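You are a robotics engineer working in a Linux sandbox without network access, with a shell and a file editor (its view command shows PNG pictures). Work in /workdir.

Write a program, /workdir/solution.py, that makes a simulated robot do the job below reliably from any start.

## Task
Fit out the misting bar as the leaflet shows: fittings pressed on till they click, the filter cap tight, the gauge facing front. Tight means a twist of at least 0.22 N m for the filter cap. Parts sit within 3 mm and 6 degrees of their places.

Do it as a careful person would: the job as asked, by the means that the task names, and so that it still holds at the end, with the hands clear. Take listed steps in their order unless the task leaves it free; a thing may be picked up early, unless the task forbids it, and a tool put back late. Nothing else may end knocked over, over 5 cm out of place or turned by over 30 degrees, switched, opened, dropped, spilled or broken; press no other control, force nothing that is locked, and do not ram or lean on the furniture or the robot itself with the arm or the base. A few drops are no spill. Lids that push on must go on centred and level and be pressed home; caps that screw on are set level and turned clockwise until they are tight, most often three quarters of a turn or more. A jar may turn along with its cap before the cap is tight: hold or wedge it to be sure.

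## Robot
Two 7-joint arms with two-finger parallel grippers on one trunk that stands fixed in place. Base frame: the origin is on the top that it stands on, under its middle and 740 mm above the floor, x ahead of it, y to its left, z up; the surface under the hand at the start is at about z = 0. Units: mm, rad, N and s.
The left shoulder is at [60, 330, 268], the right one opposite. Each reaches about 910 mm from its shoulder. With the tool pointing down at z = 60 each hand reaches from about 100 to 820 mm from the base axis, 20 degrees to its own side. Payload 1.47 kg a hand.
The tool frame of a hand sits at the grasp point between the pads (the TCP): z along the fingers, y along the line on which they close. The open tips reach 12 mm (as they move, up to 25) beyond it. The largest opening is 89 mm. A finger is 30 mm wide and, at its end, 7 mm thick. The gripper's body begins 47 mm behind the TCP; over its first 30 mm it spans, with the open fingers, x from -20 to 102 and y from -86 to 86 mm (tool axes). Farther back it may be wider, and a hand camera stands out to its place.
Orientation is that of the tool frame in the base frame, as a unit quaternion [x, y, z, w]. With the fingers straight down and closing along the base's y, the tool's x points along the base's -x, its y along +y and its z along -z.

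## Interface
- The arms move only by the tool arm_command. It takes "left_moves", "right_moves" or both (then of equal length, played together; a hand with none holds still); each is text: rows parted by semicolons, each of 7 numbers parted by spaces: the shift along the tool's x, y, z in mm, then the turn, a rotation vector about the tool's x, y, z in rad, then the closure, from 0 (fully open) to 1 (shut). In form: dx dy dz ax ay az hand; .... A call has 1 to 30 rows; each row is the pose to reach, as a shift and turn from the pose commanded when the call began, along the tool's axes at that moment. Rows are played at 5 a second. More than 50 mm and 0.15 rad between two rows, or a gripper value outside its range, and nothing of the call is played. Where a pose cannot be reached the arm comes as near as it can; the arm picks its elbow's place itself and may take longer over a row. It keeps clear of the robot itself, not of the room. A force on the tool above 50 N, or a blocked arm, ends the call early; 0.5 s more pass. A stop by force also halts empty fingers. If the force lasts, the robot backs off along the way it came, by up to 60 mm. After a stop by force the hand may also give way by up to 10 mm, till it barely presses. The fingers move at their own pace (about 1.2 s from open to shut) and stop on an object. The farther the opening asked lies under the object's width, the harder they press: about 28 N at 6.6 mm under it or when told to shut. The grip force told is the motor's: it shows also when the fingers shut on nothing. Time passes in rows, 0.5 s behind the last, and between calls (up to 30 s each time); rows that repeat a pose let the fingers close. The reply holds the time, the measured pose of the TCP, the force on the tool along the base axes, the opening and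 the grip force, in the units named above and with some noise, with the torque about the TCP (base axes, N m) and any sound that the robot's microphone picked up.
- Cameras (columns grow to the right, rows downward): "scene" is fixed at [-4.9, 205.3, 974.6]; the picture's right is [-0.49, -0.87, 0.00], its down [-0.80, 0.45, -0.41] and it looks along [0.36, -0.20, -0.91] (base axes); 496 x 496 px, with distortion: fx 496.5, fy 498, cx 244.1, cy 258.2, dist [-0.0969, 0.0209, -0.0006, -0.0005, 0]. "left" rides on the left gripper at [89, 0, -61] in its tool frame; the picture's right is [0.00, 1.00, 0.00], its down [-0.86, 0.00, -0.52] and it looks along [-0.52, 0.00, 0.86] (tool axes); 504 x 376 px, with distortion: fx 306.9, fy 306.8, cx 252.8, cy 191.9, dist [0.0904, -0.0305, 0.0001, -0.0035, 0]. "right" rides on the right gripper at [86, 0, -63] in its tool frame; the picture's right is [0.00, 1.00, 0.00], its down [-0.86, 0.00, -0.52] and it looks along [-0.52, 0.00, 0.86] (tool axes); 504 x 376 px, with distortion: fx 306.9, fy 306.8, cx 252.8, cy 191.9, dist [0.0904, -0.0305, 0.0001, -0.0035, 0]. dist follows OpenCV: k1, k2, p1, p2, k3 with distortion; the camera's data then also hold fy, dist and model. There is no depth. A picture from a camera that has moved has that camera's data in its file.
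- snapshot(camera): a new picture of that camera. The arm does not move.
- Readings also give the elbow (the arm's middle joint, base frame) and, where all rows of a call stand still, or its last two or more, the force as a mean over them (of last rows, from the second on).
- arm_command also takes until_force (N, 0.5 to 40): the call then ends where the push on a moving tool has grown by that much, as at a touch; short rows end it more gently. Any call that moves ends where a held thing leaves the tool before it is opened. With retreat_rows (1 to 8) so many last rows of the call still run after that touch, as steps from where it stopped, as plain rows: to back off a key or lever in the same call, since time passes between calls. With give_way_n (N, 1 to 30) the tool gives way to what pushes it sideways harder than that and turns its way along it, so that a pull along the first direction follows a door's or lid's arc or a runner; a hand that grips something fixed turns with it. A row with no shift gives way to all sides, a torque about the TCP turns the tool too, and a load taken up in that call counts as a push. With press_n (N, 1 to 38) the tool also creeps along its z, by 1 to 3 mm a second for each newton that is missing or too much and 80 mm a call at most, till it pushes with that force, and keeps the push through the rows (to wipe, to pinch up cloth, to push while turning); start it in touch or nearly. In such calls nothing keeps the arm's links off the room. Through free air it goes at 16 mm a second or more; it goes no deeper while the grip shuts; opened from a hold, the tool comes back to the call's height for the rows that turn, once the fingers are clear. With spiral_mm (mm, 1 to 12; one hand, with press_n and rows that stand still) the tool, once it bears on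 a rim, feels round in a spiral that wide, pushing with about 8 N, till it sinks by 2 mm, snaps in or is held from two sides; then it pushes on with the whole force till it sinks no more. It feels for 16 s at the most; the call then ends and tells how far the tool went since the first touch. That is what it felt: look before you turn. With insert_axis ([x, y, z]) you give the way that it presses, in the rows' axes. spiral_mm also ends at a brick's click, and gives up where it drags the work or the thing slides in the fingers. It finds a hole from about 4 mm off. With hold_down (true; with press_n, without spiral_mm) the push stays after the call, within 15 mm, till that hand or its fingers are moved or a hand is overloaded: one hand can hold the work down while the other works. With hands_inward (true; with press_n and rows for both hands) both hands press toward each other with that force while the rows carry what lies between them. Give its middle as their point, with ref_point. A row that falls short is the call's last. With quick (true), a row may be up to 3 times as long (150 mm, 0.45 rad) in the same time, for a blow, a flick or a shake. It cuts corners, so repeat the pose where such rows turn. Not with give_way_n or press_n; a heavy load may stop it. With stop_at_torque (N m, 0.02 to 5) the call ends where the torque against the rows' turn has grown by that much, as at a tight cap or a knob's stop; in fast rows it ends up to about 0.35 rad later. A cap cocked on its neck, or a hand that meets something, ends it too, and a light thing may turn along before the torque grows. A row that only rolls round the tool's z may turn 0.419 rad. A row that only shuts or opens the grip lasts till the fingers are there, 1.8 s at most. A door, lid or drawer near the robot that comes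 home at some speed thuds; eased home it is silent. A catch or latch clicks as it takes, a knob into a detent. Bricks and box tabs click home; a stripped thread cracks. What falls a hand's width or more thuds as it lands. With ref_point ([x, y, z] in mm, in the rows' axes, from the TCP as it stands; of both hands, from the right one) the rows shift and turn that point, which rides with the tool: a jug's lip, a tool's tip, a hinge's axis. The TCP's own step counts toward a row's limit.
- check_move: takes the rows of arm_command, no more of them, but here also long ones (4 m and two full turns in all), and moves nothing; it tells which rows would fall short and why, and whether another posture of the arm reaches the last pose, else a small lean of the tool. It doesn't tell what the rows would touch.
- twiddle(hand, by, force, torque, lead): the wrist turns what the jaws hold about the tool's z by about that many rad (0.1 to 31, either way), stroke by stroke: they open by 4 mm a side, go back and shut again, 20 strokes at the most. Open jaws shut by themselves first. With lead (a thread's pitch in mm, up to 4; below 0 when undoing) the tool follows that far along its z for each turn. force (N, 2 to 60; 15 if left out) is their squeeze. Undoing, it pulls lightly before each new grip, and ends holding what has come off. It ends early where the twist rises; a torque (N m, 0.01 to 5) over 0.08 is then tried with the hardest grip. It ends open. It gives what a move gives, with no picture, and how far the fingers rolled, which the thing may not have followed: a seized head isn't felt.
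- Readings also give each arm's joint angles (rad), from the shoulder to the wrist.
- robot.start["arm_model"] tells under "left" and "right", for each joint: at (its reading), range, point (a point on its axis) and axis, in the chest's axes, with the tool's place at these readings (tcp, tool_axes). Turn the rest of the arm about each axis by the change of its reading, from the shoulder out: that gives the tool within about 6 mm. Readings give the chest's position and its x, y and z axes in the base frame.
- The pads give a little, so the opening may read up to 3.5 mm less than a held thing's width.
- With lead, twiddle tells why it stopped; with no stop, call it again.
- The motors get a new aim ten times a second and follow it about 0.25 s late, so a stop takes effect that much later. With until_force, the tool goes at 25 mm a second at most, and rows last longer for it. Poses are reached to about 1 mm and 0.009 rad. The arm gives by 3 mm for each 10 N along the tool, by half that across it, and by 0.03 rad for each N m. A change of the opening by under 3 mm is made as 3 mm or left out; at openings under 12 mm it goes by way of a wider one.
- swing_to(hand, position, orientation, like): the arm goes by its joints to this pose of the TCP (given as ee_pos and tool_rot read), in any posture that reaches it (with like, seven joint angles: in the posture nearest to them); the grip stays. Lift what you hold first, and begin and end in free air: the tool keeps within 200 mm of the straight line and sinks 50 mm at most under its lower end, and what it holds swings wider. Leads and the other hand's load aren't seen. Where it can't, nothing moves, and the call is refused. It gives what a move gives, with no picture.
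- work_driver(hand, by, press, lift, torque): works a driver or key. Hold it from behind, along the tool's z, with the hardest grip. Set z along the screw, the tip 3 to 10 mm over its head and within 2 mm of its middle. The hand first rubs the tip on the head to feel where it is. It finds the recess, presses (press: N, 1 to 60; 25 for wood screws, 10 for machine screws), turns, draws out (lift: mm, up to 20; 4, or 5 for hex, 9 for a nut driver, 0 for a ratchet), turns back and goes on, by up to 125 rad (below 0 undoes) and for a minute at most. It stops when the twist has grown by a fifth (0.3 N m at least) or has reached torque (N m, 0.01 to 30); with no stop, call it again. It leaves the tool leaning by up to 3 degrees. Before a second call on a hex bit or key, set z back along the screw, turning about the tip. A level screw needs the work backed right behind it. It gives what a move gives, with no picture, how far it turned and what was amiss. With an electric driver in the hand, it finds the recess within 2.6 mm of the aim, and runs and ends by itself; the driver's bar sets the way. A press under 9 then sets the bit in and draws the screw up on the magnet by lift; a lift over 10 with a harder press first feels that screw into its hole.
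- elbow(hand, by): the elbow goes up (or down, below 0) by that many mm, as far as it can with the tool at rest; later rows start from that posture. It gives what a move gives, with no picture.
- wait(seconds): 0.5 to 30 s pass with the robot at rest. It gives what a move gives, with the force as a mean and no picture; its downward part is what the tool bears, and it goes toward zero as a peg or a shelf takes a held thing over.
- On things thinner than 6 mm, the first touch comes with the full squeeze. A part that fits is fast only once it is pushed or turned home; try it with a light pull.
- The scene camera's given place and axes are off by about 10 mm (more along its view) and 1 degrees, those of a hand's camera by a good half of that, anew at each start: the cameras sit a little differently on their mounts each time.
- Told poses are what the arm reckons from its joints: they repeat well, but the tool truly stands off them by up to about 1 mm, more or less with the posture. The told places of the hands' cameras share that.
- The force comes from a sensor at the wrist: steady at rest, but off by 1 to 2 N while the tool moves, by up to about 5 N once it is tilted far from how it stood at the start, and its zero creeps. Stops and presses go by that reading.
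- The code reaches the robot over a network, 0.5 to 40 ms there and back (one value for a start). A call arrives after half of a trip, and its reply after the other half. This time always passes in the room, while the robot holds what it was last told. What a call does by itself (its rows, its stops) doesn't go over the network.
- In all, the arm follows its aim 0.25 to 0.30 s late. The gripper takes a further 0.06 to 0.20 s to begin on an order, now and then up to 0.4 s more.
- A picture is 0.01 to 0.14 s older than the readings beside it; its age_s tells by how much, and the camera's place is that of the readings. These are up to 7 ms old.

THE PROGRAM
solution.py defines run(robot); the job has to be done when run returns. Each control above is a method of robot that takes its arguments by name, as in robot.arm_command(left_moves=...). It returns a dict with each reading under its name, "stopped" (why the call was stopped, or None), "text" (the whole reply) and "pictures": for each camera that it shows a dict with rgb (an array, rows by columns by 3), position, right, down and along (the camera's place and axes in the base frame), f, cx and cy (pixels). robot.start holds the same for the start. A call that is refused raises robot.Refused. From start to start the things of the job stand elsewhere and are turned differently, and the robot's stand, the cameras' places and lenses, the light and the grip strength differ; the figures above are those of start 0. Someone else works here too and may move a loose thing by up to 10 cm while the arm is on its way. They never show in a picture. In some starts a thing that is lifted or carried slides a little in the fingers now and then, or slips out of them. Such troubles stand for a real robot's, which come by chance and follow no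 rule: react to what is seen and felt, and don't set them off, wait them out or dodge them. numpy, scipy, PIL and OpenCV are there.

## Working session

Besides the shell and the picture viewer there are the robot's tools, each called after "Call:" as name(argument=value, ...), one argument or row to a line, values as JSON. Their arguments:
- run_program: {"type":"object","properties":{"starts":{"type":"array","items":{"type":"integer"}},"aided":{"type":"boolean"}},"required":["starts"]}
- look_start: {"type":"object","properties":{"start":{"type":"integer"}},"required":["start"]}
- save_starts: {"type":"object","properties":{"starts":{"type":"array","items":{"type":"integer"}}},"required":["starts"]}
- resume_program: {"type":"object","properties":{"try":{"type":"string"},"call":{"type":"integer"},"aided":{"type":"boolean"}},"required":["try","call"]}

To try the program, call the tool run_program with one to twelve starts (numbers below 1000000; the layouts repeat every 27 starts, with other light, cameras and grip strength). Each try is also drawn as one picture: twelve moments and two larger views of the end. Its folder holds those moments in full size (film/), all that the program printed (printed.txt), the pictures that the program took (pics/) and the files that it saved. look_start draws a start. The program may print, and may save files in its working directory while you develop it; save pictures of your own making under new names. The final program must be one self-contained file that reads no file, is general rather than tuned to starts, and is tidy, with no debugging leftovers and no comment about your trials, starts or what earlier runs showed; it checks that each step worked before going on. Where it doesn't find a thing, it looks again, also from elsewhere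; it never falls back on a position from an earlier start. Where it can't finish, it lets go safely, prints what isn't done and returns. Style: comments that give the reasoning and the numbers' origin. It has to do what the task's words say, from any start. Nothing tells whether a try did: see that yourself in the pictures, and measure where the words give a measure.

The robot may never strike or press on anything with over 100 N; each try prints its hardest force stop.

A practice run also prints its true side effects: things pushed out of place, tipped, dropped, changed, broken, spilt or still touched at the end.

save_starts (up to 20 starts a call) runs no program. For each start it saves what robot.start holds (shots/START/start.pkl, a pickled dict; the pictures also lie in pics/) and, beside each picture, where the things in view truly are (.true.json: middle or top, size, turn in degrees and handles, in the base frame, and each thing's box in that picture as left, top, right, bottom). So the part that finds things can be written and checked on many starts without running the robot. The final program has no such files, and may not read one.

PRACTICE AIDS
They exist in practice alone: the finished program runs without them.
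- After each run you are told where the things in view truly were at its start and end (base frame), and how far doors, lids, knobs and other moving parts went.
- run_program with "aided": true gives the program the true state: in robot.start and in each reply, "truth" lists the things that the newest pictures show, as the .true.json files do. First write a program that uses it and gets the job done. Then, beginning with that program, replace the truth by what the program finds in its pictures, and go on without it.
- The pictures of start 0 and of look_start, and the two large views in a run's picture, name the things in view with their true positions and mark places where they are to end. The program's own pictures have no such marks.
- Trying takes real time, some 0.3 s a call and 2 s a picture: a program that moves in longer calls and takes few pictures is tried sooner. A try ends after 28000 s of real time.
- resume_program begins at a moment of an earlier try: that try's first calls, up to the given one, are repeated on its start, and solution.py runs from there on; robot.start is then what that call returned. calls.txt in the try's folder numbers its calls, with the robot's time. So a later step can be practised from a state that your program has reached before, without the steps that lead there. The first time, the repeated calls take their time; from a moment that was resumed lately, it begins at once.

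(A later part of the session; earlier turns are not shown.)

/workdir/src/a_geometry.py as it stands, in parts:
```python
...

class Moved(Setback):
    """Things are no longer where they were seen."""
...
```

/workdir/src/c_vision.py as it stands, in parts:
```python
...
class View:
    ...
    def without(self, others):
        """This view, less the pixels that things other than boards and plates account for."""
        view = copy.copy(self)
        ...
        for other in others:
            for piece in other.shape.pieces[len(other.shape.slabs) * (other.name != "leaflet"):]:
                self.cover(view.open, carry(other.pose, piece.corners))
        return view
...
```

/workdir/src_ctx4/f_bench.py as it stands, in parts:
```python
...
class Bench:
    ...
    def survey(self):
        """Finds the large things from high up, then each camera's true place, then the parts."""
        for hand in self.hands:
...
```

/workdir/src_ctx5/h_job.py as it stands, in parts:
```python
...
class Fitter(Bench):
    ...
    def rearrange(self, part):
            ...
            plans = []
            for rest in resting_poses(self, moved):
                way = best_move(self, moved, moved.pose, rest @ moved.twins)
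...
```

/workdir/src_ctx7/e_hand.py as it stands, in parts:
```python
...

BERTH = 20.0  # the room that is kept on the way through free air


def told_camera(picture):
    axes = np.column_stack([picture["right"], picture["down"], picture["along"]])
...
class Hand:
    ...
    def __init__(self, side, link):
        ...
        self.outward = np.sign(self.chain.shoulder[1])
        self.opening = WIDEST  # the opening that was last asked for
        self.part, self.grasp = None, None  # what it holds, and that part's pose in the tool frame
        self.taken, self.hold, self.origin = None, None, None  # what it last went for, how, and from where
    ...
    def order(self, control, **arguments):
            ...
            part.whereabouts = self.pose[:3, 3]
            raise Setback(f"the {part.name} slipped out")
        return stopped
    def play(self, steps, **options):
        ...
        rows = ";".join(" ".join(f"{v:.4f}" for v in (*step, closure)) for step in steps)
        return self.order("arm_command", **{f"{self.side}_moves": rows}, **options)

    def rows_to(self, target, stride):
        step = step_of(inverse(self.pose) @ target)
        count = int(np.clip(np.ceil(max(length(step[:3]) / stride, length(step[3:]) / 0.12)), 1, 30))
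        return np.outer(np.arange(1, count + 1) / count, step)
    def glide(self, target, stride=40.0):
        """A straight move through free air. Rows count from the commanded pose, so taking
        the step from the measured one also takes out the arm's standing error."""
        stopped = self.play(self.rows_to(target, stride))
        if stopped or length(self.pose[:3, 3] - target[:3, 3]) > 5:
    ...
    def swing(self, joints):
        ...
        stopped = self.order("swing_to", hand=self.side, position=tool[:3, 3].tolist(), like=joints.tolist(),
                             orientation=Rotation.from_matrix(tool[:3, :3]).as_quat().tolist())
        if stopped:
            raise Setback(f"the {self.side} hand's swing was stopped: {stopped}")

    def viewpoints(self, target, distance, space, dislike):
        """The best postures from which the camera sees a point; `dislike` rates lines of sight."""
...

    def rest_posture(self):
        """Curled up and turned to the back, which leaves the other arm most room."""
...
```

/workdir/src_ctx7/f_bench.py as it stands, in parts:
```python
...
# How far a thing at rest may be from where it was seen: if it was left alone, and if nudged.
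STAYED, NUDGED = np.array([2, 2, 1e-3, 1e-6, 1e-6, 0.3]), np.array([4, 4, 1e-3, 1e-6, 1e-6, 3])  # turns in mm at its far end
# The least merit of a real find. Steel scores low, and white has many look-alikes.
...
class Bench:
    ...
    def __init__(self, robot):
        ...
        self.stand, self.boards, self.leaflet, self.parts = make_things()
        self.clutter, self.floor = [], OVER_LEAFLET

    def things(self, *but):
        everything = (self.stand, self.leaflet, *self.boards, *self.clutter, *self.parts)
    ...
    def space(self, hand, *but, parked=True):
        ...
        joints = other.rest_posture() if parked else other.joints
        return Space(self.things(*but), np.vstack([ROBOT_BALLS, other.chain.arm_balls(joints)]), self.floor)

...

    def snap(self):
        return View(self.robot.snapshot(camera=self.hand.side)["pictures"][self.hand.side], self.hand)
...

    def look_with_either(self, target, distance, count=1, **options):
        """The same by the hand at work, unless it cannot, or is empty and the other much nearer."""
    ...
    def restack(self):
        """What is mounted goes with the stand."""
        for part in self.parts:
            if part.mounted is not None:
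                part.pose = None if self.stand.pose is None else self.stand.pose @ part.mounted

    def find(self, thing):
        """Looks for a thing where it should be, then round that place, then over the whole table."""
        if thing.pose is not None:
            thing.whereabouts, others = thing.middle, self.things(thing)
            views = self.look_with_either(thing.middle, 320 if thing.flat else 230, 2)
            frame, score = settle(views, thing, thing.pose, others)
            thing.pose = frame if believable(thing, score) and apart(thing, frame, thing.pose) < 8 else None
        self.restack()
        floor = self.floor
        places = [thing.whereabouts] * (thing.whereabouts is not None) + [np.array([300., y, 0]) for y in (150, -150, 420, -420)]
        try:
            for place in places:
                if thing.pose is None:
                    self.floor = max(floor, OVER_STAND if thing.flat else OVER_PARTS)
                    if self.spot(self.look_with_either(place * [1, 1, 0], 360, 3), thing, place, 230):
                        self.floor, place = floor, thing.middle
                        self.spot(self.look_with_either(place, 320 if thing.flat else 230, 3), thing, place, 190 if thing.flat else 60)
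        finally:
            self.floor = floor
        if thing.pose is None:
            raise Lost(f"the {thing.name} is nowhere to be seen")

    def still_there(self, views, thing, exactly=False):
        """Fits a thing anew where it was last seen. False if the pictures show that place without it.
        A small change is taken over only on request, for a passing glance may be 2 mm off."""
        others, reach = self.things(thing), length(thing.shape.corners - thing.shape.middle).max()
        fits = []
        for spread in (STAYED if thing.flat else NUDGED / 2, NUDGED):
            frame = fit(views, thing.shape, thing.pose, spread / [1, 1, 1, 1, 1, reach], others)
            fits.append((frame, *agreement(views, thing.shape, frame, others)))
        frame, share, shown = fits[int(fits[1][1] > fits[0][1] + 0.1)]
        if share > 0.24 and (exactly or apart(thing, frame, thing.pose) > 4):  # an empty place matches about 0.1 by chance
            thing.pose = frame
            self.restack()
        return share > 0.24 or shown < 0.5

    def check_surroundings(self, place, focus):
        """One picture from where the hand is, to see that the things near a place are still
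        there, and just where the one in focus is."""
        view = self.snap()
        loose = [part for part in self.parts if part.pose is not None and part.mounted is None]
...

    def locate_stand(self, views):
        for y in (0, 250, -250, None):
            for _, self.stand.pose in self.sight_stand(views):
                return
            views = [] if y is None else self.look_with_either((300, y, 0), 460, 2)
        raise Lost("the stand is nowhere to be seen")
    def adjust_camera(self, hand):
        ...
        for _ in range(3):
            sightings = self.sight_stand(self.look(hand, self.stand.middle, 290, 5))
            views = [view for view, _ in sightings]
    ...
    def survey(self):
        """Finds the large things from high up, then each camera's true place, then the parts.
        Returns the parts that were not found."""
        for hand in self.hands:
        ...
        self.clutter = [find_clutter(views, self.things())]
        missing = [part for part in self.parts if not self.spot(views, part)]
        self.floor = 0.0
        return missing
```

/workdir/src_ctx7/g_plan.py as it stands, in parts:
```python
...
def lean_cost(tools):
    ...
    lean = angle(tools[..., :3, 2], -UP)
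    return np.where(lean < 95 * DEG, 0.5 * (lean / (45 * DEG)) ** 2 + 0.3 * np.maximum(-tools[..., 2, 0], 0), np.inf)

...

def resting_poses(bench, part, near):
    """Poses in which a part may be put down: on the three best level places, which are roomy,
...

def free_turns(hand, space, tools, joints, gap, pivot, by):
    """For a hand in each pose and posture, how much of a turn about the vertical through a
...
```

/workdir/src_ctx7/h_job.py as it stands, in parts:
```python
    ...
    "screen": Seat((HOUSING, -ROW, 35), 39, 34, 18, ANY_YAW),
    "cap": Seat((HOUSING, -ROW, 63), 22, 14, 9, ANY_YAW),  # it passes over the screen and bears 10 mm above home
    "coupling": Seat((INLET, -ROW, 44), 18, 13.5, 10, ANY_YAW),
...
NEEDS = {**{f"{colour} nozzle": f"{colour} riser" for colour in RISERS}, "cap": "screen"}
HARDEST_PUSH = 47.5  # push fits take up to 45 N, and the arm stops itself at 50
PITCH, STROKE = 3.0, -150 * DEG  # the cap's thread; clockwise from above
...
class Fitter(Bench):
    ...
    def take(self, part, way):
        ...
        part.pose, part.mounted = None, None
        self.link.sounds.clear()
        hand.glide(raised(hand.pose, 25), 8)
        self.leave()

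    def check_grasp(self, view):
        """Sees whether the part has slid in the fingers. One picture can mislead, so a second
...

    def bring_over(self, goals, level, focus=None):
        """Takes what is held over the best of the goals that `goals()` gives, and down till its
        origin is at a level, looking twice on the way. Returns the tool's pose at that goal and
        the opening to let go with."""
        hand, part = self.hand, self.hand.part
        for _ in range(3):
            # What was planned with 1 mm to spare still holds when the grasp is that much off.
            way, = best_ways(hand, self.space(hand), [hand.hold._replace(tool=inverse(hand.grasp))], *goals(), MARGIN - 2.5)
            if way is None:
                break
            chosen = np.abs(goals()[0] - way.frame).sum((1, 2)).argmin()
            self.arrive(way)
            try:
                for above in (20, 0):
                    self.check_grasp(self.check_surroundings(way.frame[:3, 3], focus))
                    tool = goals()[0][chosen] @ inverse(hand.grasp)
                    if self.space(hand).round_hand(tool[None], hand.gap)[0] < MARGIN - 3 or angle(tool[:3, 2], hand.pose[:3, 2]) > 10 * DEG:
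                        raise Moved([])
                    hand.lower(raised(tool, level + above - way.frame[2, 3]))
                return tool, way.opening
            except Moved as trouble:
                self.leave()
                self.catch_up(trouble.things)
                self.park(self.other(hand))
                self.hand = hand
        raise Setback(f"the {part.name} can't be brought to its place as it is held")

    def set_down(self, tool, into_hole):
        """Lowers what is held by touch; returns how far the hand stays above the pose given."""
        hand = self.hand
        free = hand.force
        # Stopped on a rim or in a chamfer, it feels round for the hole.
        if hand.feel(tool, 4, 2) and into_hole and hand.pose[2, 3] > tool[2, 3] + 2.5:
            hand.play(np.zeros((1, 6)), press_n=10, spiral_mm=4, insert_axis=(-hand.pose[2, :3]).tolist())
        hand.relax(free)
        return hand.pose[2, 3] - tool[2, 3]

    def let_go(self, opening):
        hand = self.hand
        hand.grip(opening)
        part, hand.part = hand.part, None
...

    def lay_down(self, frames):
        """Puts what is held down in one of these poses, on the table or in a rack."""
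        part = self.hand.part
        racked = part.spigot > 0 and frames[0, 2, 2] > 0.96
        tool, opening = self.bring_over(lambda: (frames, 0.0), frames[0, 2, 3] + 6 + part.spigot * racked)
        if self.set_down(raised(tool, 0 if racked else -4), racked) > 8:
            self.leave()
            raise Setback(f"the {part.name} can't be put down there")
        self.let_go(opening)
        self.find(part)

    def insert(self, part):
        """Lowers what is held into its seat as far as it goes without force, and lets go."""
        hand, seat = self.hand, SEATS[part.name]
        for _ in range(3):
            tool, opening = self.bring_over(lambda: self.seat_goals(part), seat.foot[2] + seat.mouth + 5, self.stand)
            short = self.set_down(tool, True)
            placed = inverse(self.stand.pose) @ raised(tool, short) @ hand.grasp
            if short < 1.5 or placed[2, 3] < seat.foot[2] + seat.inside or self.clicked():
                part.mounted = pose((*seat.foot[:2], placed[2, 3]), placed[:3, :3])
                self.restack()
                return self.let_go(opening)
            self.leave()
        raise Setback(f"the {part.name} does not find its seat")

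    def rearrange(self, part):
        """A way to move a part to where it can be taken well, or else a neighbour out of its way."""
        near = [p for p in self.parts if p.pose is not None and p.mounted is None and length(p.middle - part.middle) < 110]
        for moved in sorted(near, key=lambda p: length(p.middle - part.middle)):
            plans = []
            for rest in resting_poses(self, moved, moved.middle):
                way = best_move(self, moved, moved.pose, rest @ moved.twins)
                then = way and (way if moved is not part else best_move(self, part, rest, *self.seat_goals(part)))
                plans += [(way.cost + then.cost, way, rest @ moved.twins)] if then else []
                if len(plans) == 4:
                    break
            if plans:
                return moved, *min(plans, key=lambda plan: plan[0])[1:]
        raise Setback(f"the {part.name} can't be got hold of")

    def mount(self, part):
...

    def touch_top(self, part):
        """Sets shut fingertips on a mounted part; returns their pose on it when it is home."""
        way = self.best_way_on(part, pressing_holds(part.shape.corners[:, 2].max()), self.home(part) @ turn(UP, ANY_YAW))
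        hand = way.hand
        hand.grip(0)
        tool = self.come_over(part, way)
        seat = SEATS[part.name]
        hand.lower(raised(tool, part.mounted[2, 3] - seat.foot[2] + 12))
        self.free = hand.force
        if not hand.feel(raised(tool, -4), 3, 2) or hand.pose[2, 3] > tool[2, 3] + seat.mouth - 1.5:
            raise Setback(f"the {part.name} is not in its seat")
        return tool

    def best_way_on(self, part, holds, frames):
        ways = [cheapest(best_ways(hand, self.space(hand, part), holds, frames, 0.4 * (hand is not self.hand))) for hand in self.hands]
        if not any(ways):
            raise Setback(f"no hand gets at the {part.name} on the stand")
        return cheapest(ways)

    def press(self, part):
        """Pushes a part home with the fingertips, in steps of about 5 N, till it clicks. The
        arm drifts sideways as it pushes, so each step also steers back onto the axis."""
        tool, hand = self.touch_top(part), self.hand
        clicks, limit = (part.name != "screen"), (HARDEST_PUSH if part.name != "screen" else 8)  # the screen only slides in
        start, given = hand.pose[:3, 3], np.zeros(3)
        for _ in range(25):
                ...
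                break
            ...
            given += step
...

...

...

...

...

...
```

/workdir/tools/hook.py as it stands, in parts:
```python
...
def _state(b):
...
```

```bash
cd /workdir; cat > /tmp/e3.py <<'E'
exec(open('tools/ed.py').read())
sub('a_geometry.py',('''class Moved(Setback):''','''class Slipped(Setback):
    """A part has left the fingers."""


class Moved(Setback):'''))
sub('c_vision.py',
('''        """This view, less the pixels that things other than boards and plates account for."""''','''        """This view, less the pixels that other things account for, save those that a part may lie on."""'''),
('''            for piece in other.shape.pieces[len(other.shape.slabs) * (other.name != "leaflet"):]:
''','''            for piece in (piece for piece in other.shape.pieces if not other.flat or piece.corners[:, 2].max() > RACK_TOP):
'''))
sub('e_hand.py',
('''BERTH = 20.0  # the room that is kept on the way through free air
''','''BERTH = 20.0  # the room that is kept on the way through free air
LOOKING_DOWN = leaning_tools(circle(12), np.array([0, 17, 34]) * DEG, circle(6))
LOOKING_ACROSS = leaning_tools(circle(18), np.array([25, 37, 50]) * DEG, circle(12))
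'''),
('''        self.opening = WIDEST  # the opening that was last asked for
''','''        self.commanded, self.opening = self.pose, WIDEST  # what was last asked for
'''),
('''            raise Setback(f"the {part.name} slipped out")''','''            raise Slipped(f"the {part.name} slipped out")'''),
('''        return self.order("arm_command", **{f"{self.side}_moves": rows}, **options)

    def rows_to(self, target, stride):
        step = step_of(inverse(self.pose) @ target)
''','''        stopped = self.order("arm_command", **{f"{self.side}_moves": rows}, **options)
        self.commanded = self.pose if stopped or "ref_point" in options else self.commanded @ twist(steps[-1])
        return stopped

    def rows_to(self, target, stride):
        """Rows count from the commanded pose. Where the hand has not followed that as closely
        as it does in free air, they are reckoned from where it is."""
        lag = step_of(inverse(self.commanded) @ self.pose)
        step = step_of(inverse(self.commanded if length(lag[:3]) < 1.5 and length(lag[3:]) < 0.015 else self.pose) @ target)
'''),
('''        """A straight move through free air. Rows count from the commanded pose, so taking
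        the step from the measured one also takes out the arm's standing error."""
''','''        """A straight move through free air."""
'''),
('''                             orientation=Rotation.from_matrix(tool[:3, :3]).as_quat().tolist())
''','''                             orientation=Rotation.from_matrix(tool[:3, :3]).as_quat().tolist())
        self.commanded = tool
'''),
(('    def viewpoints(','    def rest_posture'),'''    def viewpoints(self, tools, target, distances, space, dislike):
        """The best postures, with the tool in one of these orientations, from which the camera
        sees a point; `dislike` rates lines of sight."""
        # The target is put 9 degrees off the picture's middle, on the side away from the fingers.
        sights = (tools @ self.mount)[:, :3, :3] @ unit([0, -0.16, 1])
        which, distance = grid(range(len(tools)), distances)
        tools, cost = tools[which], dislike(sights)[which] + distance / 100
        tools[:, :3, 3] = target - sights[which] * distance[:, None] - tools[:, :3, :3] @ self.mount[:3, 3]
        good = np.flatnonzero(np.isfinite(cost))
        good = good[self.room(tools[good], space) >= BERTH]
        joints, strain = self.chain.postures(tools[good], space)
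        cost = cost[good] + strain + 0.25 * np.abs(joints - self.joints).max(1)
        return [joints[k] for k in np.argsort(cost)[:5] if np.isfinite(cost[k])]

    def as_obstacle(self, joints):
        """Balls round the arm in a posture and round what it holds."""
        load = moved_balls(self.chain.tool_at(joints) @ self.grasp, self.part.shape.balls) if self.part else np.zeros((0, 4))
        return np.vstack([self.chain.arm_balls(joints), load])

'''))
sub('f_bench.py',
('''        self.clutter, self.floor = [], OVER_LEAFLET
''','''        self.clutter, self.floor = [], OVER_LEAFLET
        self.steady = set()  # things that were doubted at a glance and then found where they were
'''),
("np.vstack([ROBOT_BALLS, other.chain.arm_balls(joints)])","np.vstack([ROBOT_BALLS, other.as_obstacle(joints)])"),
(('    def snap(self):','    def look_with_either'),'''    def snap(self, hand):
        return View(self.robot.snapshot(camera=hand.side)["pictures"][hand.side], hand, self.hand)

    def look(self, hand, target, distance, count=1, dislike=lambda sights: 0):
        """Up to `count` pictures of a point from above and from different sides, from farther off if need be."""
        views, target = [], np.asarray(target, float)

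        def rating(sights):
            alike = [np.maximum(0.7 - angle(sights, target - view.eye), 0) for view in views]
            slant = angle(sights, -UP)
            return np.where(slant < 53 * DEG, 1.5 * slant ** 2 + dislike(sights) + 5 * np.max(alike, 0, initial=0), np.inf)

        for _ in range(count):
            postures = (joints for farther in (1, 1.2, 1.45)
                        for joints in hand.viewpoints(LOOKING_DOWN, target, [distance * farther], self.space(hand), rating))
            if any(self.go(hand, joints) for joints in postures):
                views.append(self.snap(hand))
        return views

    def side_views(self, earlier):
        """Postures in which the idle hand sees the working hand's load well: from low down and
        from a new side, past that hand and the stand, and not against the leaflet's drawings."""
        hand, watcher = self.hand, self.other(self.hand)
        points = carry(hand.pose @ hand.grasp, hand.part.inside[::3, :3])
        target = (points.mean(0) + (hand.pose @ hand.grasp)[:3, 3]) / 2
        gripper = Shape([block("none", corners[0], corners[-1]) for corners in np.sort(hand_corners(hand.gap), axis=1)])

        def meets(shape, frame, eye, reach=1):
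            return struck(shape, carry(inverse(frame), eye), carry(inverse(frame), points), reach)

        def rating(sights):
            slant = angle(sights, -UP)
            cost = np.where((slant > 40 * DEG) & (slant < 76 * DEG), ((slant - 63 * DEG) / (20 * DEG)) ** 2, np.inf)
            for k in np.flatnonzero(np.isfinite(cost)):
                eye = target - 250 * sights[k]
                cost[k] += 5 * np.mean(meets(gripper, hand.pose, eye) | meets(self.stand.shape, self.stand.pose, eye))
                cost[k] += np.mean(meets(self.leaflet.shape, self.leaflet.pose, eye, 4))
            return cost + sum((2 if view.hand is hand else 4) * (sights @ unit(target - view.eye)) ** 4 for view in earlier)

        return watcher.viewpoints(LOOKING_ACROSS, target, [225, 290], self.space(watcher, parked=False), rating)

    def watch(self, earlier):
        """One more picture of the load, by the idle hand; None if that gets nowhere."""
        watcher = self.other(self.hand)
        if any(watcher.travel(joints, self.space(watcher, parked=False)) for joints in self.side_views(earlier)):
            return self.snap(watcher)

'''),
(('    def find(self, thing):','    def locate_stand'),'''    def find(self, thing):
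        """Looks for a thing where it should be, then round that place, then over the whole table."""
        close = 320 if thing.flat else 230
        if thing.pose is not None:
            thing.whereabouts, others = thing.middle, self.things(thing)
            views = self.look_with_either(thing.middle, close, 3)
            frame, score = settle(views, thing, thing.pose, others)
            thing.pose = frame if believable(thing, score) and apart(thing, frame, thing.pose) < 8 else None
            if thing.pose is None:
                self.spot(views, thing, thing.whereabouts, 60)
        self.restack()
        floor = self.floor
        places = [thing.whereabouts] * (thing.whereabouts is not None) + [np.array([300., y, 0]) for y in (150, -150, 420, -420)]
        try:
            for place in places:
                if thing.pose is None:
                    self.floor = max(floor, OVER_STAND if thing.flat else OVER_PARTS)
                    views = self.look_with_either(place * [1, 1, 0], 360, 3)
                    if self.spot(views, thing, place, 230):
                        self.floor, place = floor, thing.middle
                        self.spot(self.look_with_either(place, close, 3) + views, thing, place, 190 if thing.flat else 60)
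        finally:
            self.floor = floor
        if thing.pose is None:
            raise Lost(f"the {thing.name} is nowhere to be seen")

    def catch_up(self, things):
        """Looks for things that may have left their places, the large ones first. A part that
        is lost holds up only its own step."""
        for thing in sorted(things, key=lambda thing: not thing.flat):
            before = thing.pose
            if thing.flat and before is not None:
                thing.whereabouts, thing.pose = thing.middle, None
            try:
                self.find(thing)
                if before is not None and apart(thing, thing.pose, before) < 4:
                    self.steady.add(thing)
            except Lost:
                if thing.flat:
                    raise

    def still_there(self, view, thing, trust):
        """Fits a thing anew where it was last seen, and takes over that share of the change.
        False if the picture shows that place without it."""
        others, reach = self.things(thing), length(thing.shape.corners - thing.shape.middle).max()
        fits = []
        for spread in (STAYED, NUDGED):
            frame = fit([view], thing.shape, thing.pose, spread / [1, 1, 1, 1, 1, reach], others)
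            fits.append((frame, *agreement([view], thing.shape, frame, others)))
        frame, share, shown = fits[int(fits[1][1] > fits[0][1] + 0.1)]
        if share > MATCHED and (thing.flat or apart(thing, frame, thing.pose) < 5):
            thing.pose = blend(thing.pose, frame, trust)
            self.restack()
            return True
        return shown < 0.5 or thing in self.steady

    def check_surroundings(self, place, focus):
        """One picture from where the hand is, to see that the things near a place are still there.
        For the part in focus it counts a little less than the many pictures before it."""
        view = self.snap(self.hand)
        loose = [part for part in self.parts if part.pose is not None and part.mounted is None]
        near = [thing for thing in [self.stand, *loose] if length(thing.middle - place) < (260 if thing.flat else 130)]
        moved = [thing for thing in near if not self.still_there(view, thing, (thing is focus) * (1 if thing.flat else 0.3))]
        if moved:
            raise Moved(moved)
        return view

    def sightings(self, views):
        """The poses that single pictures give the stand, best first. Till the cameras are
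        calibrated, pictures from different sides disagree too much to be used together."""
        found = sorted(((view, *sight_stand(view, self.stand)) for view in views), key=lambda f: -f[2])
        return [(view, frame) for view, frame, score in found if score > 0.4]

'''),
('''            for _, self.stand.pose in self.sight_stand(views):
                return
''','''            for _, frame in self.sightings(views):
                self.stand.pose = levelled(frame)
                return
'''),
("sightings = self.sight_stand(","sightings = self.sightings("),
('''        """Finds the large things from high up, then each camera's true place, then the parts.
        Returns the parts that were not found."""''','''        """Finds the large things from high up, then each camera's true place, then the parts."""'''),
('''        missing = [part for part in self.parts if not self.spot(views, part)]
        self.floor = 0.0
        return missing
''','''        for part in self.parts:
            self.spot(views, part)
        self.floor = 0.0
        # The tilt of a part that an edge props up takes a closer look.
        self.catch_up([part for part in self.parts if part.pose is None or not self.at_rest(part)])

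    def at_rest(self, part):
        resting = laid_down(part, part.pose, Space(self.things(part)))
        return resting is not None and apart(part, resting, part.pose) < 0.5
'''),
('''STAYED, NUDGED = np.array([2, 2, 1e-3, 1e-6, 1e-6, 0.3]), np.array([4, 4, 1e-3, 1e-6, 1e-6, 3])''','''STAYED, NUDGED = np.array([2, 2, 1e-3, 1e-6, 1e-6, 0.5]), np.array([4, 4, 1e-3, 1e-6, 1e-6, 3])'''),
)
sub('g_plan.py',
("lean < 95 * DEG","lean < 62 * DEG"),
(('def resting_poses(','def free_turns'),'''def free_places(bench, part, near):
    """The three best level places for putting a part down: roomy, near a point and the stand,
    and well away from the robot's columns."""
    space = Space(bench.things(part))
    places = np.column_stack(grid(np.arange(200, 460, 15), np.arange(-500, 501, 15), [0.]))
    places[:, 2] = space.ground(places)
    room, elbow_room = space.from_balls(np.insert(places, 3, 0, axis=1)[:, None]), Space([], floor=-np.inf).round_points(places)
    rating = np.minimum(room, 80) + 0.4 * np.minimum(elbow_room, 210) - 0.04 * (length(places - near) + length(places - bench.stand.middle))
    rating[room < part.shape.middle[2] + 20] = -np.inf
    for _ in range(3):
        if np.isfinite(rating.max()):
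            place = places[rating.argmax()]
            rating[length(places - place) < 100] = -np.inf
            yield place


def put_at(place, part, frames):
    """A part's poses in these orientations, with its middle over a place and its lowest point on it."""
    lowest = carry(frames, part.shape.corners)[..., 2].min(-1)
    return pose(place - carry(frames, part.shape.middle) * [1, 1, 0] - np.multiply.outer(lowest, UP)) @ frames


def resting_poses(bench, part):
    """Poses in which a part may be laid out anew."""
    lying = turn(Y, 90 * DEG) @ turn(UP, 90 * DEG)
    frames = np.array([pose()] * part.squat + list(turn(UP, circle(8)[[2, 6, 1, 7, 0, 3, 5, 4]]) @ lying))
    return [frame for place in free_places(bench, part, part.middle) for frame in put_at(place, part, frames)]


'''))
sub('h_job.py',
('''Seat((HOUSING, -ROW, 63), 22, 14, 9, ANY_YAW),''','''Seat((HOUSING, -ROW, 63), 22, 13, 7, ANY_YAW),'''),
("HARDEST_PUSH = 47.5 ","SIGHTING_GAP = 20.0  # between a foot and its mouth, so that pictures from the side tell them apart\nHARDEST_PUSH = 46.5 "),
(('    def check_grasp(','    def let_go'),'''    def bring_over(self, goals, level, focus=None):
        """Takes what is held over the best of the goals that `goals()` gives, and down till its
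        origin is at a level. Returns that goal, the opening to let go with and a last picture."""
        hand, part = self.hand, self.hand.part
        for _ in range(3):
            # What was planned with 1 mm to spare still holds when the grasp is that much off.
            way, = best_ways(hand, self.space(hand), [hand.hold._replace(tool=inverse(hand.grasp))], *goals(), MARGIN - 2.5)
            if way is None:
                break
            chosen = np.abs(goals()[0] - way.frame).sum((1, 2)).argmin()
            self.arrive(way)
            try:
                self.check_surroundings(way.frame[:3, 3], focus)
                hand.lower(raised(goals()[0][chosen], level - way.frame[2, 3]) @ inverse(hand.grasp))
                view = self.check_surroundings(way.frame[:3, 3], focus)
                return goals()[0][chosen], way.opening, view
            except Moved as trouble:
                self.leave()
                self.catch_up(trouble.things)
                self.park(self.other(hand))
                self.hand = hand
        raise Setback(f"the {part.name} can't be brought to its place as it is held")

    def sight_load(self, own_view):
        """Measures how the held part stands over its seat. The hand's own camera sees it too
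        nearly from above for that, so the other hand looks from new sides till the foot's place
        is sure. A part that can't be made out keeps the grasp it was thought to have."""
        hand, part, others = self.hand, self.hand.part, self.things(self.stand)
        taken, grasp = [own_view], hand.grasp
        usable = list(filter(None, [own_view.of_load(part, self.stand, others)]))
        try:
            while len(taken) < 5 and (view := self.watch(taken)):
                taken.append(view)
                usable += filter(None, [view.of_load(part, self.stand, others)])
                if len(usable) >= 2:
                    found, score = locate_load(usable, part, hand.grasp)
                    grasp = found if score > MATCHED else hand.grasp
                    if len(usable) >= 3 and score > 0.35 and doubt(usable, part.shape, grasp) < 0.3:
                        break
        finally:
            self.park(self.other(hand))
        hand.grasp = grasp

    def set_down(self, tool, into_hole):
        """Lowers what is held by touch; returns how far the hand stays above the pose given."""
        hand = self.hand
        free = hand.force
        # Stopped in a chamfer, it pushes on with 7 N and gives way to the side; the stand slides at 15 N.
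        for _ in range(6 if hand.feel(tool, 4, 2) and into_hole else 0):
            push, above = hand.force - free, hand.pose[2, 3] - tool[2, 3]
            if above < 1:
                break
            hand.shift(0.25 * push * [1, 1, 0] - min(0.5 * (7 - push[2]), 2.5) * UP)
        hand.relax(free)
        return hand.pose[2, 3] - tool[2, 3]

'''),
(('    def lay_down(','    def rearrange'),'''    def lay_down(self, frames):
        """Puts what is held down in one of these poses, on the table or in a rack."""
        hand, part = self.hand, self.hand.part
        racked = part.spigot > 0 and frames[0, 2, 2] > 0.96 and Space(self.things()).ground(frames[0, :3, 3]) == RACK_TOP
        goal, opening, _ = self.bring_over(lambda: (frames, 0.0), frames[0, 2, 3] + 10 + part.spigot * racked)
        if self.set_down(raised(goal, 0 if racked else -25) @ inverse(hand.grasp), racked) > (8 if racked else 33):
            self.leave()
            raise Setback(f"the {part.name} can't be put down there")
        self.let_go(opening)
        self.find(part)

    def insert(self, part):
        """Lowers what is held into its seat as far as it goes without force, and lets go."""
        hand, seat = self.hand, SEATS[part.name]
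        mouth = seat.foot[2] + seat.mouth
        for _ in range(4):
            goal, opening, view = self.bring_over(lambda: self.seat_goals(part), mouth + SIGHTING_GAP, self.stand)
            self.sight_load(view)
            tool = goal @ inverse(hand.grasp)
            # A part that has slid far in the fingers needs a new plan and a new look.
            if angle(tool[:3, 2], hand.pose[:3, 2]) < 8 * DEG and self.space(hand).round_hand(tool[None], hand.gap)[0] > MARGIN - 3:
                hand.lower(raised(tool, mouth + 5 - goal[2, 3]))
                short = self.set_down(tool, True)
                if short < 1.5 or goal[2, 3] + short < seat.foot[2] + seat.inside or self.clicked():
                    part.mounted = inverse(self.stand.pose) @ raised(goal, short)
                    self.restack()
                    if part.name == "cap":
                        self.start_thread(part, opening)
                    return self.let_go(opening)
            self.leave()
        raise Setback(f"the {part.name} does not find its seat")

    def start_thread(self, cap, opening):
        """Up to a quarter turn under a light push, so that the cap has caught before it is let go."""
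        hand = self.hand
        free, = free_turns(hand, self.space(hand, cap), hand.pose[None], hand.joints[None], np.array([opening]), cap.middle, -90 * DEG)
        hand.shift(-2.5 * UP)
        hand.swivel(-free, cap.middle, stop_at_torque=0.25)

'''),
("for rest in resting_poses(self, moved, moved.middle):","for rest in resting_poses(self, moved):"),
(('    def touch_top(','    def best_way_on'),'''    def touch_top(self, part):
        """Sets shut fingertips on a mounted part, and so finds out how high it stands. Returns
        their pose on it when it is home, or None if it is not in its seat after all."""
        seat = SEATS[part.name]
        way = self.best_way_on(part, pressing_holds(part.shape.corners[:, 2].max()), self.home(part) @ turn(UP, ANY_YAW))
        hand = way.hand
        hand.grip(0)
        tool = self.come_over(part, way)
        hand.lower(raised(tool, min(seat.mouth, 22) + 8))
        self.free = hand.force
        touched, above = hand.feel(raised(tool, -3), 3, 2), hand.pose[2, 3] - tool[2, 3]
        part.mounted[2, 3] = seat.foot[2] + above
        self.restack()
        if touched and above < min(seat.inside + 2, seat.mouth - 2):
            return tool
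        # It has gone, or it stands on the rim and is to be taken from there.
        part.whereabouts, part.pose, part.mounted = part.middle, part.pose if touched else None, None

'''),
(('    def press(self','    def clicked'),'''    def press(self, part):
        """Pushes a part home with the fingertips, in steps of about 5 N, till it clicks. The
        arm drifts sideways as it pushes, so each step also steers back onto the axis."""
        tool, hand = self.touch_top(part), self.hand
        if tool is None:
            raise Setback(f"the {part.name} is not in its seat")
        limit, lowest = (8, 1.2) if part.name == "screen" else (HARDEST_PUSH, -4)  # the screen only slides in
        start, given = hand.pose[:3, 3], np.zeros(3)
        for _ in range(30):
            push, height = hand.force - self.free, hand.pose[2, 3] - tool[2, 3]
            if self.clicked() or push[2] > limit or height < lowest:
                break
            step = (start - hand.pose[:3, 3] + 0.35 * push) * [1, 1, 0] - UP * min(3.5, (limit + 1.5 - push[2]) * 0.45)
            given += step
            if hand.shift(step):
                given[:] = 0  # a stop takes the push back by itself
                break
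        # Without a click, it must at least stand firm at its height when home.
        done = height < 1.8 if part.name == "screen" else self.clicked() or (push[2] > limit and -3 < height < 0.3)
        hand.shift(10 * UP - given, 5)
        self.leave()
        if not done:
            raise Setback(f"the {part.name} did not click")

'''),
('''        tool = self.touch_top(cap)
        above = self.hand.pose[2, 3] - tool[2, 3]
        self.leave()
        cap.mounted = pose(np.add(SEATS["cap"].foot, above * UP))
        if twist_now < 0.27 or above > 2.5:
            raise Setback(f"the cap is not tight: {twist_now:.2f} N m, {above:.1f} mm above home")
''','''        if not self.in_seat(cap) or cap.mounted[2, 3] > SEATS["cap"].foot[2] + 2.5 or twist_now < 0.27:
            raise Setback(f"the cap is not tight and down: {twist_now:.2f} N m")
'''),
('''    def best_way_on(''','''    def in_seat(self, part):
        found = self.touch_top(part) is not None
        self.leave()
        return found

    def best_way_on('''),
(('    def catch_up(','    def fit_out'),'''    def ways_back(self):
        """Where what is held may be put: upright where it stood, or else on a free place with the
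        hand leaning as when it took it, which is sure to keep the fingers off the table."""
        hand, part = self.hand, self.hand.part
        if hand.origin[2, 2] > 0.96 and hand.origin[2, 3] < RACK_TOP:
            yield hand.origin @ part.twins
        for place in free_places(self, part, hand.origin[:3, 3]):
            yield put_at(place + 10 * UP, part, turn(UP, ANY_YAW) @ hand.origin @ hand.hold.tool @ hand.grasp)

    def free_hand(self):
        """Gets the hand empty and clear."""
        hand = self.hand
        if hand.part is None and hand.opening == 0 and hand.gap > 3:
            hand.grip(hand.gap + 8)
        hand.shift(10 * UP)
        self.leave()
        for frames in self.ways_back() if hand.part else ():
            try:
                return self.lay_down(frames)
            except Setback:
                if hand.part is None:
                    return
        if hand.part:
            hand.feel(raised(hand.pose, -hand.foot_height - 10), 3, 12)
            self.let_go(hand.hold.narrow)

    def recover(self, part, trouble):
        """Frees the hand and finds out where the things now are that were being handled."""
        hand, moved = self.hand, getattr(trouble, "things", [])
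        hand.mishaps += [] if moved else [hand.aim]
        self.free_hand()
        self.catch_up(moved)
        if hand.taken in self.parts and hand.taken is not part and hand.taken.mounted is None:
            self.catch_up([hand.taken])
        hand.taken, seat = None, SEATS[part.name]
        place = part.whereabouts if part.pose is None else part.middle
        from_seat = np.inf if place is None else length((place - self.home(part)[:3, 3])[:2])
        if isinstance(trouble, Slipped) and part.pose is None and from_seat < 50:  # it may have dropped into its seat
            part.mounted = pose(np.add(seat.foot, seat.loose * UP))
            self.restack()
        if part.mounted is not None:
            self.in_seat(part)
        elif part.pose is not None and part not in moved and from_seat > 3:
            self.find(part)

    def make_fast(self, part):
        """Takes a part from whatever state it is in to its finished one, as a piece of the stand."""
        if part.pose is None:
            self.find(part)
        if part.mounted is None:
            self.mount(part)
        if part.name == "gauge":
            self.face_front(part)
        if part.name == "cap":
            self.screw_on(part)
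        else:
            self.press(part)
        part.mounted[2, 3] = SEATS[part.name].foot[2]
        self.stand.reshape(self.stand.shape.joined(part.shape, part.mounted))
        self.parts.remove(part)

'''),
('''        self.link.sounds.clear()
        for hand in self.hands:
            hand.mishaps.clear()
''','''        self.link.sounds.clear()
        self.steady.clear()
        for hand in self.hands:
            hand.mishaps.clear()
'''),
("        self.catch_up(self.survey())\n","        self.survey()\n"),
)
sub('/workdir/tools/hook.py',
("take check_grasp bring_over","take sight_load start_thread in_seat bring_over"),
("if name == 'check_grasp':","if name == 'sight_load':"),
("if name in ('spot', 'still_there'):","if name == 'find': a = (0, a[0])\n                if name in ('spot', 'still_there', 'find'):"),
("poses={t.name: None if t.pose is None else t.pose.copy() for t in (b.stand, b.leaflet, *b.parts)},","poses={t.name: None if t.pose is None else t.pose.copy() for t in (b.stand, b.leaflet, *b.parts)}, done=dict(_DONE),"),
("        return f(self, part)\n","        r = f(self, part)\n        if r: _DONE[part.name] = part.mounted.copy()\n        return r\n"),
("_STATES = {}","_STATES, _DONE = {}, {}"),
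("_print = print\n",'''def _watch(name, show):
    f = globals()[name]
    def g(*a):
        r = f(*a); _say(f"{name}: {show(a, r)}"); return r
    globals()[name] = g
_watch('locate_load', lambda a, r: f"views {len(a[0])} score {r[1]:.2f} foot{_v(r[0][:3,3]-a[2][:3,3])} tilt {angle(r[0][:3,2],a[2][:3,2])/DEG:.1f} each{_v([agreement([v],a[1].shape,r[0])[0] for v in a[0]],2)} doubt {doubt(a[0],a[1].shape,r[0]):.2f}")
_print = print
'''))
E
python3 /tmp/e3.py && tools/build.sh dev; cat tools/plan1.py; cat tools/test_parts.py
```

```text
2426 solution.py
exec(open('/workdir/tools/dev.py').read())
class FakeRobot:
    Refused=Exception
    def __init__(s,n): s.start=pickle.load(open(f'/workdir/shots/{n}/start.pkl','rb'))
def fake_bench(run):
    n=int(run.split('start')[1]); b=Fitter(FakeRobot(n)); L,T=load(run); LAB=pickle.load(open(run+'/label.pkl','rb'))
    b.stand,b.boards,b.leaflet,_=furniture(T); b.floor=0
    for x,p in zip(b.boards,LAB['boards']): x.pose=p
    for p in b.parts:
        p.pose=LAB[p.name]
        p.holds = holds_on(p)
        if p.pose[2,2]<.9: p.pose=raised(p.pose,-hovering(p,p.pose,Space(b.things(p))))
    return b
def desc(w):
    t=w.frame@w.hold.tool
    return f"{w.hand.side[0]} c{w.cost:.1f} phi{angle(w.hold.tool[:3,2],-UP)/DEG:.0f} lean{angle(t[:3,2],-UP)/DEG:.0f}{'u' if t[2,0]>0 else 'd'} w{w.hold.width:.0f} o{w.opening:.0f} h{w.hold.cost:.1f}"
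if __name__=='__main__':
  for run in runs()[int(sys.argv[1])::2]:
    b=fake_bench(run); P={p.name:p for p in b.parts}; print(run[-8:],b.stand.pose[:2,3],round(heading(b.stand.pose[:3,0])/DEG))
    for n in SEATS:
        p=P[n]; t0=time.time(); w=best_move(b,p,p.pose,*b.seat_goals(p)); 
        if w: out=desc(w); b.hand=w.hand
        else:
            try: m,w,f=b.rearrange(p); out='RELAY '+m.name+' '+desc(w)+str(f[0,:3,3])
            except Setback as e: out='FAIL '+str(e)
        t1=time.time()
        p.mounted=pose(SEATS[n].foot); b.restack()
        try: pr=desc(b.best_way_on(p,pressing_holds(p.shape.corners[:,2].max()),b.home(p)@turn(UP,ANY_YAW)))[:17]
        except Setback as e: pr='FAIL press'
        print(f'   {n:14}{t1-t0:.1f}s',out,'| press',pr,flush=True)
exec(open('/workdir/tools/dev.py').read())
for run in runs()[int(sys.argv[1])::2]:
    V,T,H=views_of(run,True)
    stand,boards,leaflet,parts=furniture(T)
    for h,b in zip(H.values(),boards):
        b.pose=fit([v for v in V if v.hand is h],b.shape,b.pose,FLAT,(),(3,2))
    use=[v for v in V if v.tag in('high','stand','board')]
    LAB=pickle.load(open(run+'/label.pkl','rb')); clut=find_clutter(use,[stand,*boards,leaflet]); t0=time.time(); out=[]
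    for p in parts:
        p.pose,a=search(use,p,[stand,*boards,leaflet,clut,*parts])
        L=LAB[p.name]; near=facing_views(use,carry(L,p.shape.middle),6); oth=[t for t in [stand,*boards,leaflet,clut,*parts] if t.pose is not None and t is not p]
        d=99 if p.pose is None else apart(p,p.pose,L)
        if p.name in('tap','screen','cap') and p.pose is not None: d=min(d,apart(p,p.pose@about(p.shape.middle,[0,0,0,0,np.pi,0]),L))
        out.append(f"{p.name[:1]+p.name.split()[1][:3] if ' ' in p.name else p.name} {a:.2f}"+(f" BAD {d:.0f} true {settle(near,p,L,oth)[1]:.2f}" if d>4 else ''))
    if len(sys.argv)>2:
        out.append('\n      FALSE')
        for p in parts:
            twin=Thing('twin',p.shape,[]); twin.pose=LAB[p.name]
            out.append(f"{search(use,p,[stand,*boards,leaflet,clut,twin,*parts])[1]:.2f}")
    print(run[-8:],f'{time.time()-t0:.0f}s','; '.join(out),flush=True)
    pickle.dump({p.name:p.pose for p in parts},open(run+'/found.pkl','wb'))
```

```bash
cd /workdir; cat > tools/plan4.py <<'E'
exec(open('/workdir/tools/plan1.py').read().split("if __name__")[0])
def put(b,h,q,gap=None):
    t=h.chain.tool_at(q); r=b.link.reply=dict(b.link.reply)
    r[h.side+'_joint angles']=q; r[h.side+'_ee_pos']=t[:3,3]; r[h.side+'_tool_rot']=Rotation.from_matrix(t[:3,:3]).as_quat()
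    if gap is not None: r[h.side+'_finger_gap']=gap
class V: pass
def fake_swing(b,h):
    def swing(q): h.n+=1; put(b,h,q)
    h.swing=swing; h.n=0
for run in runs()[int(sys.argv[1])::2]:
    b=fake_bench(run); P={p.name:p for p in b.parts}; print(run[-8:],b.stand.pose[:2,3].round(),round(heading(b.stand.pose[:3,0])/DEG))
    for h in b.hands: fake_swing(b,h); put(b,h,h.rest_posture())
    def snap(h):
        v=V(); v.hand=h; v.eye=(h.pose@h.mount)[:3,3]; return v
    b.snap=snap; line=[]
    for n in SEATS:
        p=P[n]; t0=time.time(); w=best_move(b,p,p.pose,*b.seat_goals(p)); out=''
        if not w:
            try:
                m,w,f=b.rearrange(p); out=f'RELAY {m.name} c{w.cost:.0f} '; m.pose=f[0]; w=best_move(b,p,p.pose,*b.seat_goals(p))
            except Setback as e: out='FAIL '
        if w:
            h=b.hand=w.hand; h.part,h.hold,h.grasp=p,w.hold,inverse(w.hold.tool); p.pose=None
            way,=best_ways(h,b.space(h),[h.hold],*b.seat_goals(p),MARGIN-2.5); seat=SEATS[n]
            q=h.chain.solve(raised(way.frame@h.hold.tool,seat.foot[2]+seat.mouth+20-way.frame[2,3])[None],way.joints[None])[0][0]; put(b,h,q,w.hold.width)
            out+=f"{h.side[0]}{w.cost:.0f}"; taken=[snap(h)]; o=b.other(h); o.n=0; c=(h.pose@h.grasp)[:3,3]; t1=time.time(); S=[]
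            for k in range(2):
                v=b.watch(taken)
                if v: taken.append(v); S.append(unit(c-v.eye))
            out+=f" v{len(S)}"+(f" {angle(*S)/DEG:.0f}d" if len(S)==2 else '')+' e'+'/'.join(f"{np.arcsin(-s[2])/DEG:.0f}" for s in S)
            try: b.park(o)
            except Setback: out+=' NOPARK'
            out+=f" s{o.n}"; h.part=None; put(b,h,h.rest_posture(),88); put(b,o,o.rest_posture())
        b.stand.reshape(b.stand.shape.joined(p.shape,pose(SEATS[n].foot))); b.parts.remove(p)
        line.append(f"{n[0]+n.split()[1][0] if ' ' in n else n[:3]}:{out}")
    print('   ',' | '.join(line),flush=True)
E
time tools/par.sh tools/plan4.py
```

```text
5_start1 [268.   6.] -22
    gr:l2 v2 63d e34/25 s6 | yr:l1 v2 78d e32/36 s8 | rr:r3 v2 81d e28/36 s7 | gn:RELAY green nozzle c2 r4 v2 98d e33/38 s7 | yn:l4 v2 46d e38/38 s5 | rn:r4 v2 37d e36/46 s8 | sto:r5 v2 47d e34/26 s5 | scr:l2 v2 66d e21/29 s6 | cap:l2 v2 39d e21/20 s10 | cou:l3 v2 57d e45/45 s13 | tap:r3 v2 46d e21/33 s8 | gau:r5 v2 80d e36/22 s7
6_start6 [235. -12.] -3
    gr:l2 v2 81d e24/47 s10 | yr:l1 v2 94d e32/36 s8 | rr:l3 v2 65d e30/38 s8 | gn:RELAY green nozzle c3 r4 v2 52d e35/44 s8 | yn:r4 v2 59d e44/34 s6 | rn:RELAY red nozzle c3 r3 v2 97d e33/43 s8 | sto:RELAY stopper c2 r4 v2 62d e35/24 s7 | scr:r4 v2 99d e24/41 s8 | cap:l2 v2 66d e20/24 s8 | cou:l4 v1 e32 s6 | tap:RELAY tap c7 r2 v2 109d e33/34 s12 | gau:r1 v2 73d e25/37 s8
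6_start8 [233.   7.] 169
    gr:l2 v2 77d e29/38 s8 | yr:l1 v2 53d e27/27 s6 | rr:RELAY red riser c3 r3 v2 39d e35/22 s7 | gn:RELAY green nozzle c1 r3 v2 52d e35/44 s7 | yn:l4 v2 31d e35/49 s5 | rn:r3 v2 48d e38/20 s6 | sto:RELAY stopper c4 r4 v1 e42 s8 | scr:l2 v2 93d e45/29 s7 | cap:l1 v2 100d e44/29 s9 | cou:l3 v2 63d e27/34 s5 | tap:r2 v2 86d e34/44 s6 | gau:r1 v2 115d e21/27 s11
_start10 [253.  31.] -24
    gr:l2 v2 45d e38/27 s6 | yr:l1 v2 83d e32/37 s8 | rr:r3 v2 90d e28/37 s9 | gn:l4 v2 57d e34/43 s6 | yn:RELAY yellow nozzle c3 l4 v2 55d e35/46 s7 | rn:l4 v2 64d e26/33 s5 | sto:l8 v2 41d e35/20 s7 | scr:l2 v2 50d e29/20 s7 | cap:l2 v2 39d e21/20 s7 | cou:RELAY coupling c2 l3 v2 92d e39/48 s13 | tap:r2 v2 113d e32/28 s6 | gau:r4 v2 79d e34/38 s7
_start13 [259. -73.] 5
    gr:l2 v2 58d e27/31 s5 | yr:l1 v2 84d e32/37 s8 | rr:r9 v2 95d e31/46 s7 | gn:l4 v2 59d e45/35 NOPARK s6 | yn:r6 v2 61d e29/26 s5 | rn:l4 v2 69d e33/24 s7 | sto:l8 v2 47d e38/32 s5 | scr:r4 v2 69d e39/47 s7 | cap:l2 v2 86d e26/26 s5 | cou:RELAY coupling c3 l3 v2 37d e25/36 s11 | tap:RELAY tap c4 l2 v2 96d e23/33 s6 | gau:r4 v2 91d e30/47 s8
_start19 [279. 243.] -91
    gr:l2 v2 41d e26/36 s10 | yr:l1 v2 52d e45/23 s7 | rr:l5 v1 e39 s8 | gn:RELAY green nozzle c3 r3 v2 54d e36/28 s4 | yn:l3 v2 15d e26/38 s7 | rn:l3 v2 54d e32/49 s9 | sto:RELAY stopper c2 l4 v2 39d e22/20 s12 | scr:r2 v2 47d e36/20 s5 | cap:r2 v2 56d e20/20 s6 | cou:l4 v2 30d e29/45 s9 | tap:l4 v2 104d e23/21 s9 | gau:l3 v2 46d e38/21 s6
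_start22 [273. 276.] 179
    gr:l2 v2 70d e38/36 s12 | yr:l2 v2 44d e29/22 s6 | rr:RELAY red riser c3 r3 v2 53d e37/22 s5 | gn:RELAY green nozzle c4 r3 v2 81d e31/32 s9 | yn:r6 v2 108d e20/33 s4 | rn:l4 v2 40d e46/26 s7 | sto:l7 v2 38d e34/32 s7 | scr:r2 v2 55d e20/33 s4 | cap:l3 v2 107d e23/26 s8 | cou:l2 v2 0d e26/26 s7 | tap:l4 v2 66d e20/30 s8 | gau:r2 v2 69d e21/35 s3
6_start3 [270.  61.] 168
    gr:l2 v2 89d e29/38 s8 | yr:l1 v2 59d e32/29 s6 | rr:l4 v2 46d e35/42 s9 | gn:l4 v2 52d e28/40 s5 | yn:l4 v2 48d e34/20 s5 | rn:r4 v2 48d e44/32 s13 | sto:l5 v2 29d e33/35 NOPARK s5 | scr:r2 v2 57d e22/29 s5 | cap:l2 v2 100d e31/34 s10 | cou:l5 v2 73d e23/37 s7 | tap:r2 v2 104d e25/43 s6 | gau:r3 v1 e35 s4
6_start7 [244. -13.] 37
    gr:l2 v2 80d e24/37 s9 | yr:l1 v2 98d e33/36 s9 | rr:l4 v2 64d e40/38 s7 | gn:r3 v2 36d e45/33 s11 | yn:r4 v2 59d e44/35 s7 | rn:l4 v2 107d e40/32 s9 | sto:RELAY stopper c2 l4 v2 84d e38/49 s10 | scr:l2 v2 108d e32/36 s9 | cap:l2 v2 81d e23/24 s6 | cou:l3 v2 81d e33/29 s8 | tap:l4 v2 55d e19/31 s7 | gau:r3 v2 72d e40/35 s8
6_start9 [ 252. -143.] 29
    gr:r2 v2 44d e28/23 s6 | yr:r1 v2 52d e36/32 s9 | rr:l3 v2 98d e34/37 s8 | gn:l3 v2 41d e35/22 s5 | yn:r4 v2 51d e38/47 s7 | rn:r3 v2 55d e46/32 s9 | sto:RELAY stopper c3 l6 v2 48d e31/49 NOPARK s4 | scr:r2 v2 85d e38/27 s9 | cap:l2 v2 106d e25/34 s6 | cou:l3 v2 37d e41/41 NOPARK s8 | tap:l3 v2 41d e20/20 s5 | gau:r3 v2 66d e24/35 s10
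_start12 [271. -19.] -87
    gr:l2 v2 45d e30/38 s11 | yr:l1 v2 68d e36/29 s7 | rr:r3 v2 60d e34/42 s7 | gn:l5 v2 47d e33/38 s12 | yn:RELAY yellow nozzle c2 l3 v2 73d e31/46 s8 | rn:RELAY red nozzle c6 r4 v2 56d e26/36 s7 | sto:r7 v2 57d e38/40 s7 | scr:l4 v2 69d e34/33 s5 | cap:l2 v2 48d e22/32 s6 | cou:r3 v2 77d e32/30 s5 | tap:r2 v2 55d e23/23 s6 | gau:RELAY gauge c3 r3 v2 53d e35/49 s7
_start16 [ 265. -121.] 90
    gr:r2 v2 73d e29/24 s7 | yr:r1 v2 44d e28/23 s6 | rr:RELAY red riser c2 r3 v2 36d e46/50 s10 | gn:r4 v2 27d e33/49 s7 | yn:r3 v2 51d e46/33 s10 | rn:r3 v2 38d e44/38 s7 | sto:RELAY stopper c4 r4 v2 44d e51/24 s7 | scr:r4 v2 62d e34/35 s7 | cap:r2 v2 97d e38/34 s8 | cou:r4 v2 0d e32/32 s9 | tap:l2 v2 97d e33/31 s5 | gau:FAIL 
_start20 [271.  36.] 151
    gr:l2 v2 106d e33/36 s9 | yr:l1 v2 51d e30/30 s8 | rr:r5 v2 53d e37/30 s6 | gn:RELAY coupling c3  | yn:r3 v2 40d e24/49 s6 | rn:r1 v2 126d e20/34 s9 | sto:RELAY stopper c3 r4 v2 39d e38/24 s5 | scr:l2 v2 54d e29/33 s11 | cap:l1 v2 42d e32/38 s5 | cou:l3 v2 47d e34/32 s12 | tap:r2 v2 84d e25/44 s8 | gau:r1 v2 104d e34/36 s6
_start24 [272. -11.] -93
    gr:l2 v2 76d e34/25 s7 | yr:l1 v2 50d e28/26 s8 | rr:r4 v2 67d e40/42 s7 | gn:l5 v2 51d e33/46 s6 | yn:l4 v2 90d e38/38 s11 | rn:r3 v2 62d e31/40 s7 | sto:RELAY stopper c4 r4 v2 21d e33/27 s10 | scr:l2 v2 42d e22/29 s5 | cap:l2 v2 52d e29/28 s6 | cou:r3 v2 52d e29/29 s6 | tap:r2 v2 49d e20/19 s6 | gau:r1 v2 110d e21/45 s9
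real	5m38.471s
user	10m23.104s
sys	0m19.269s
```

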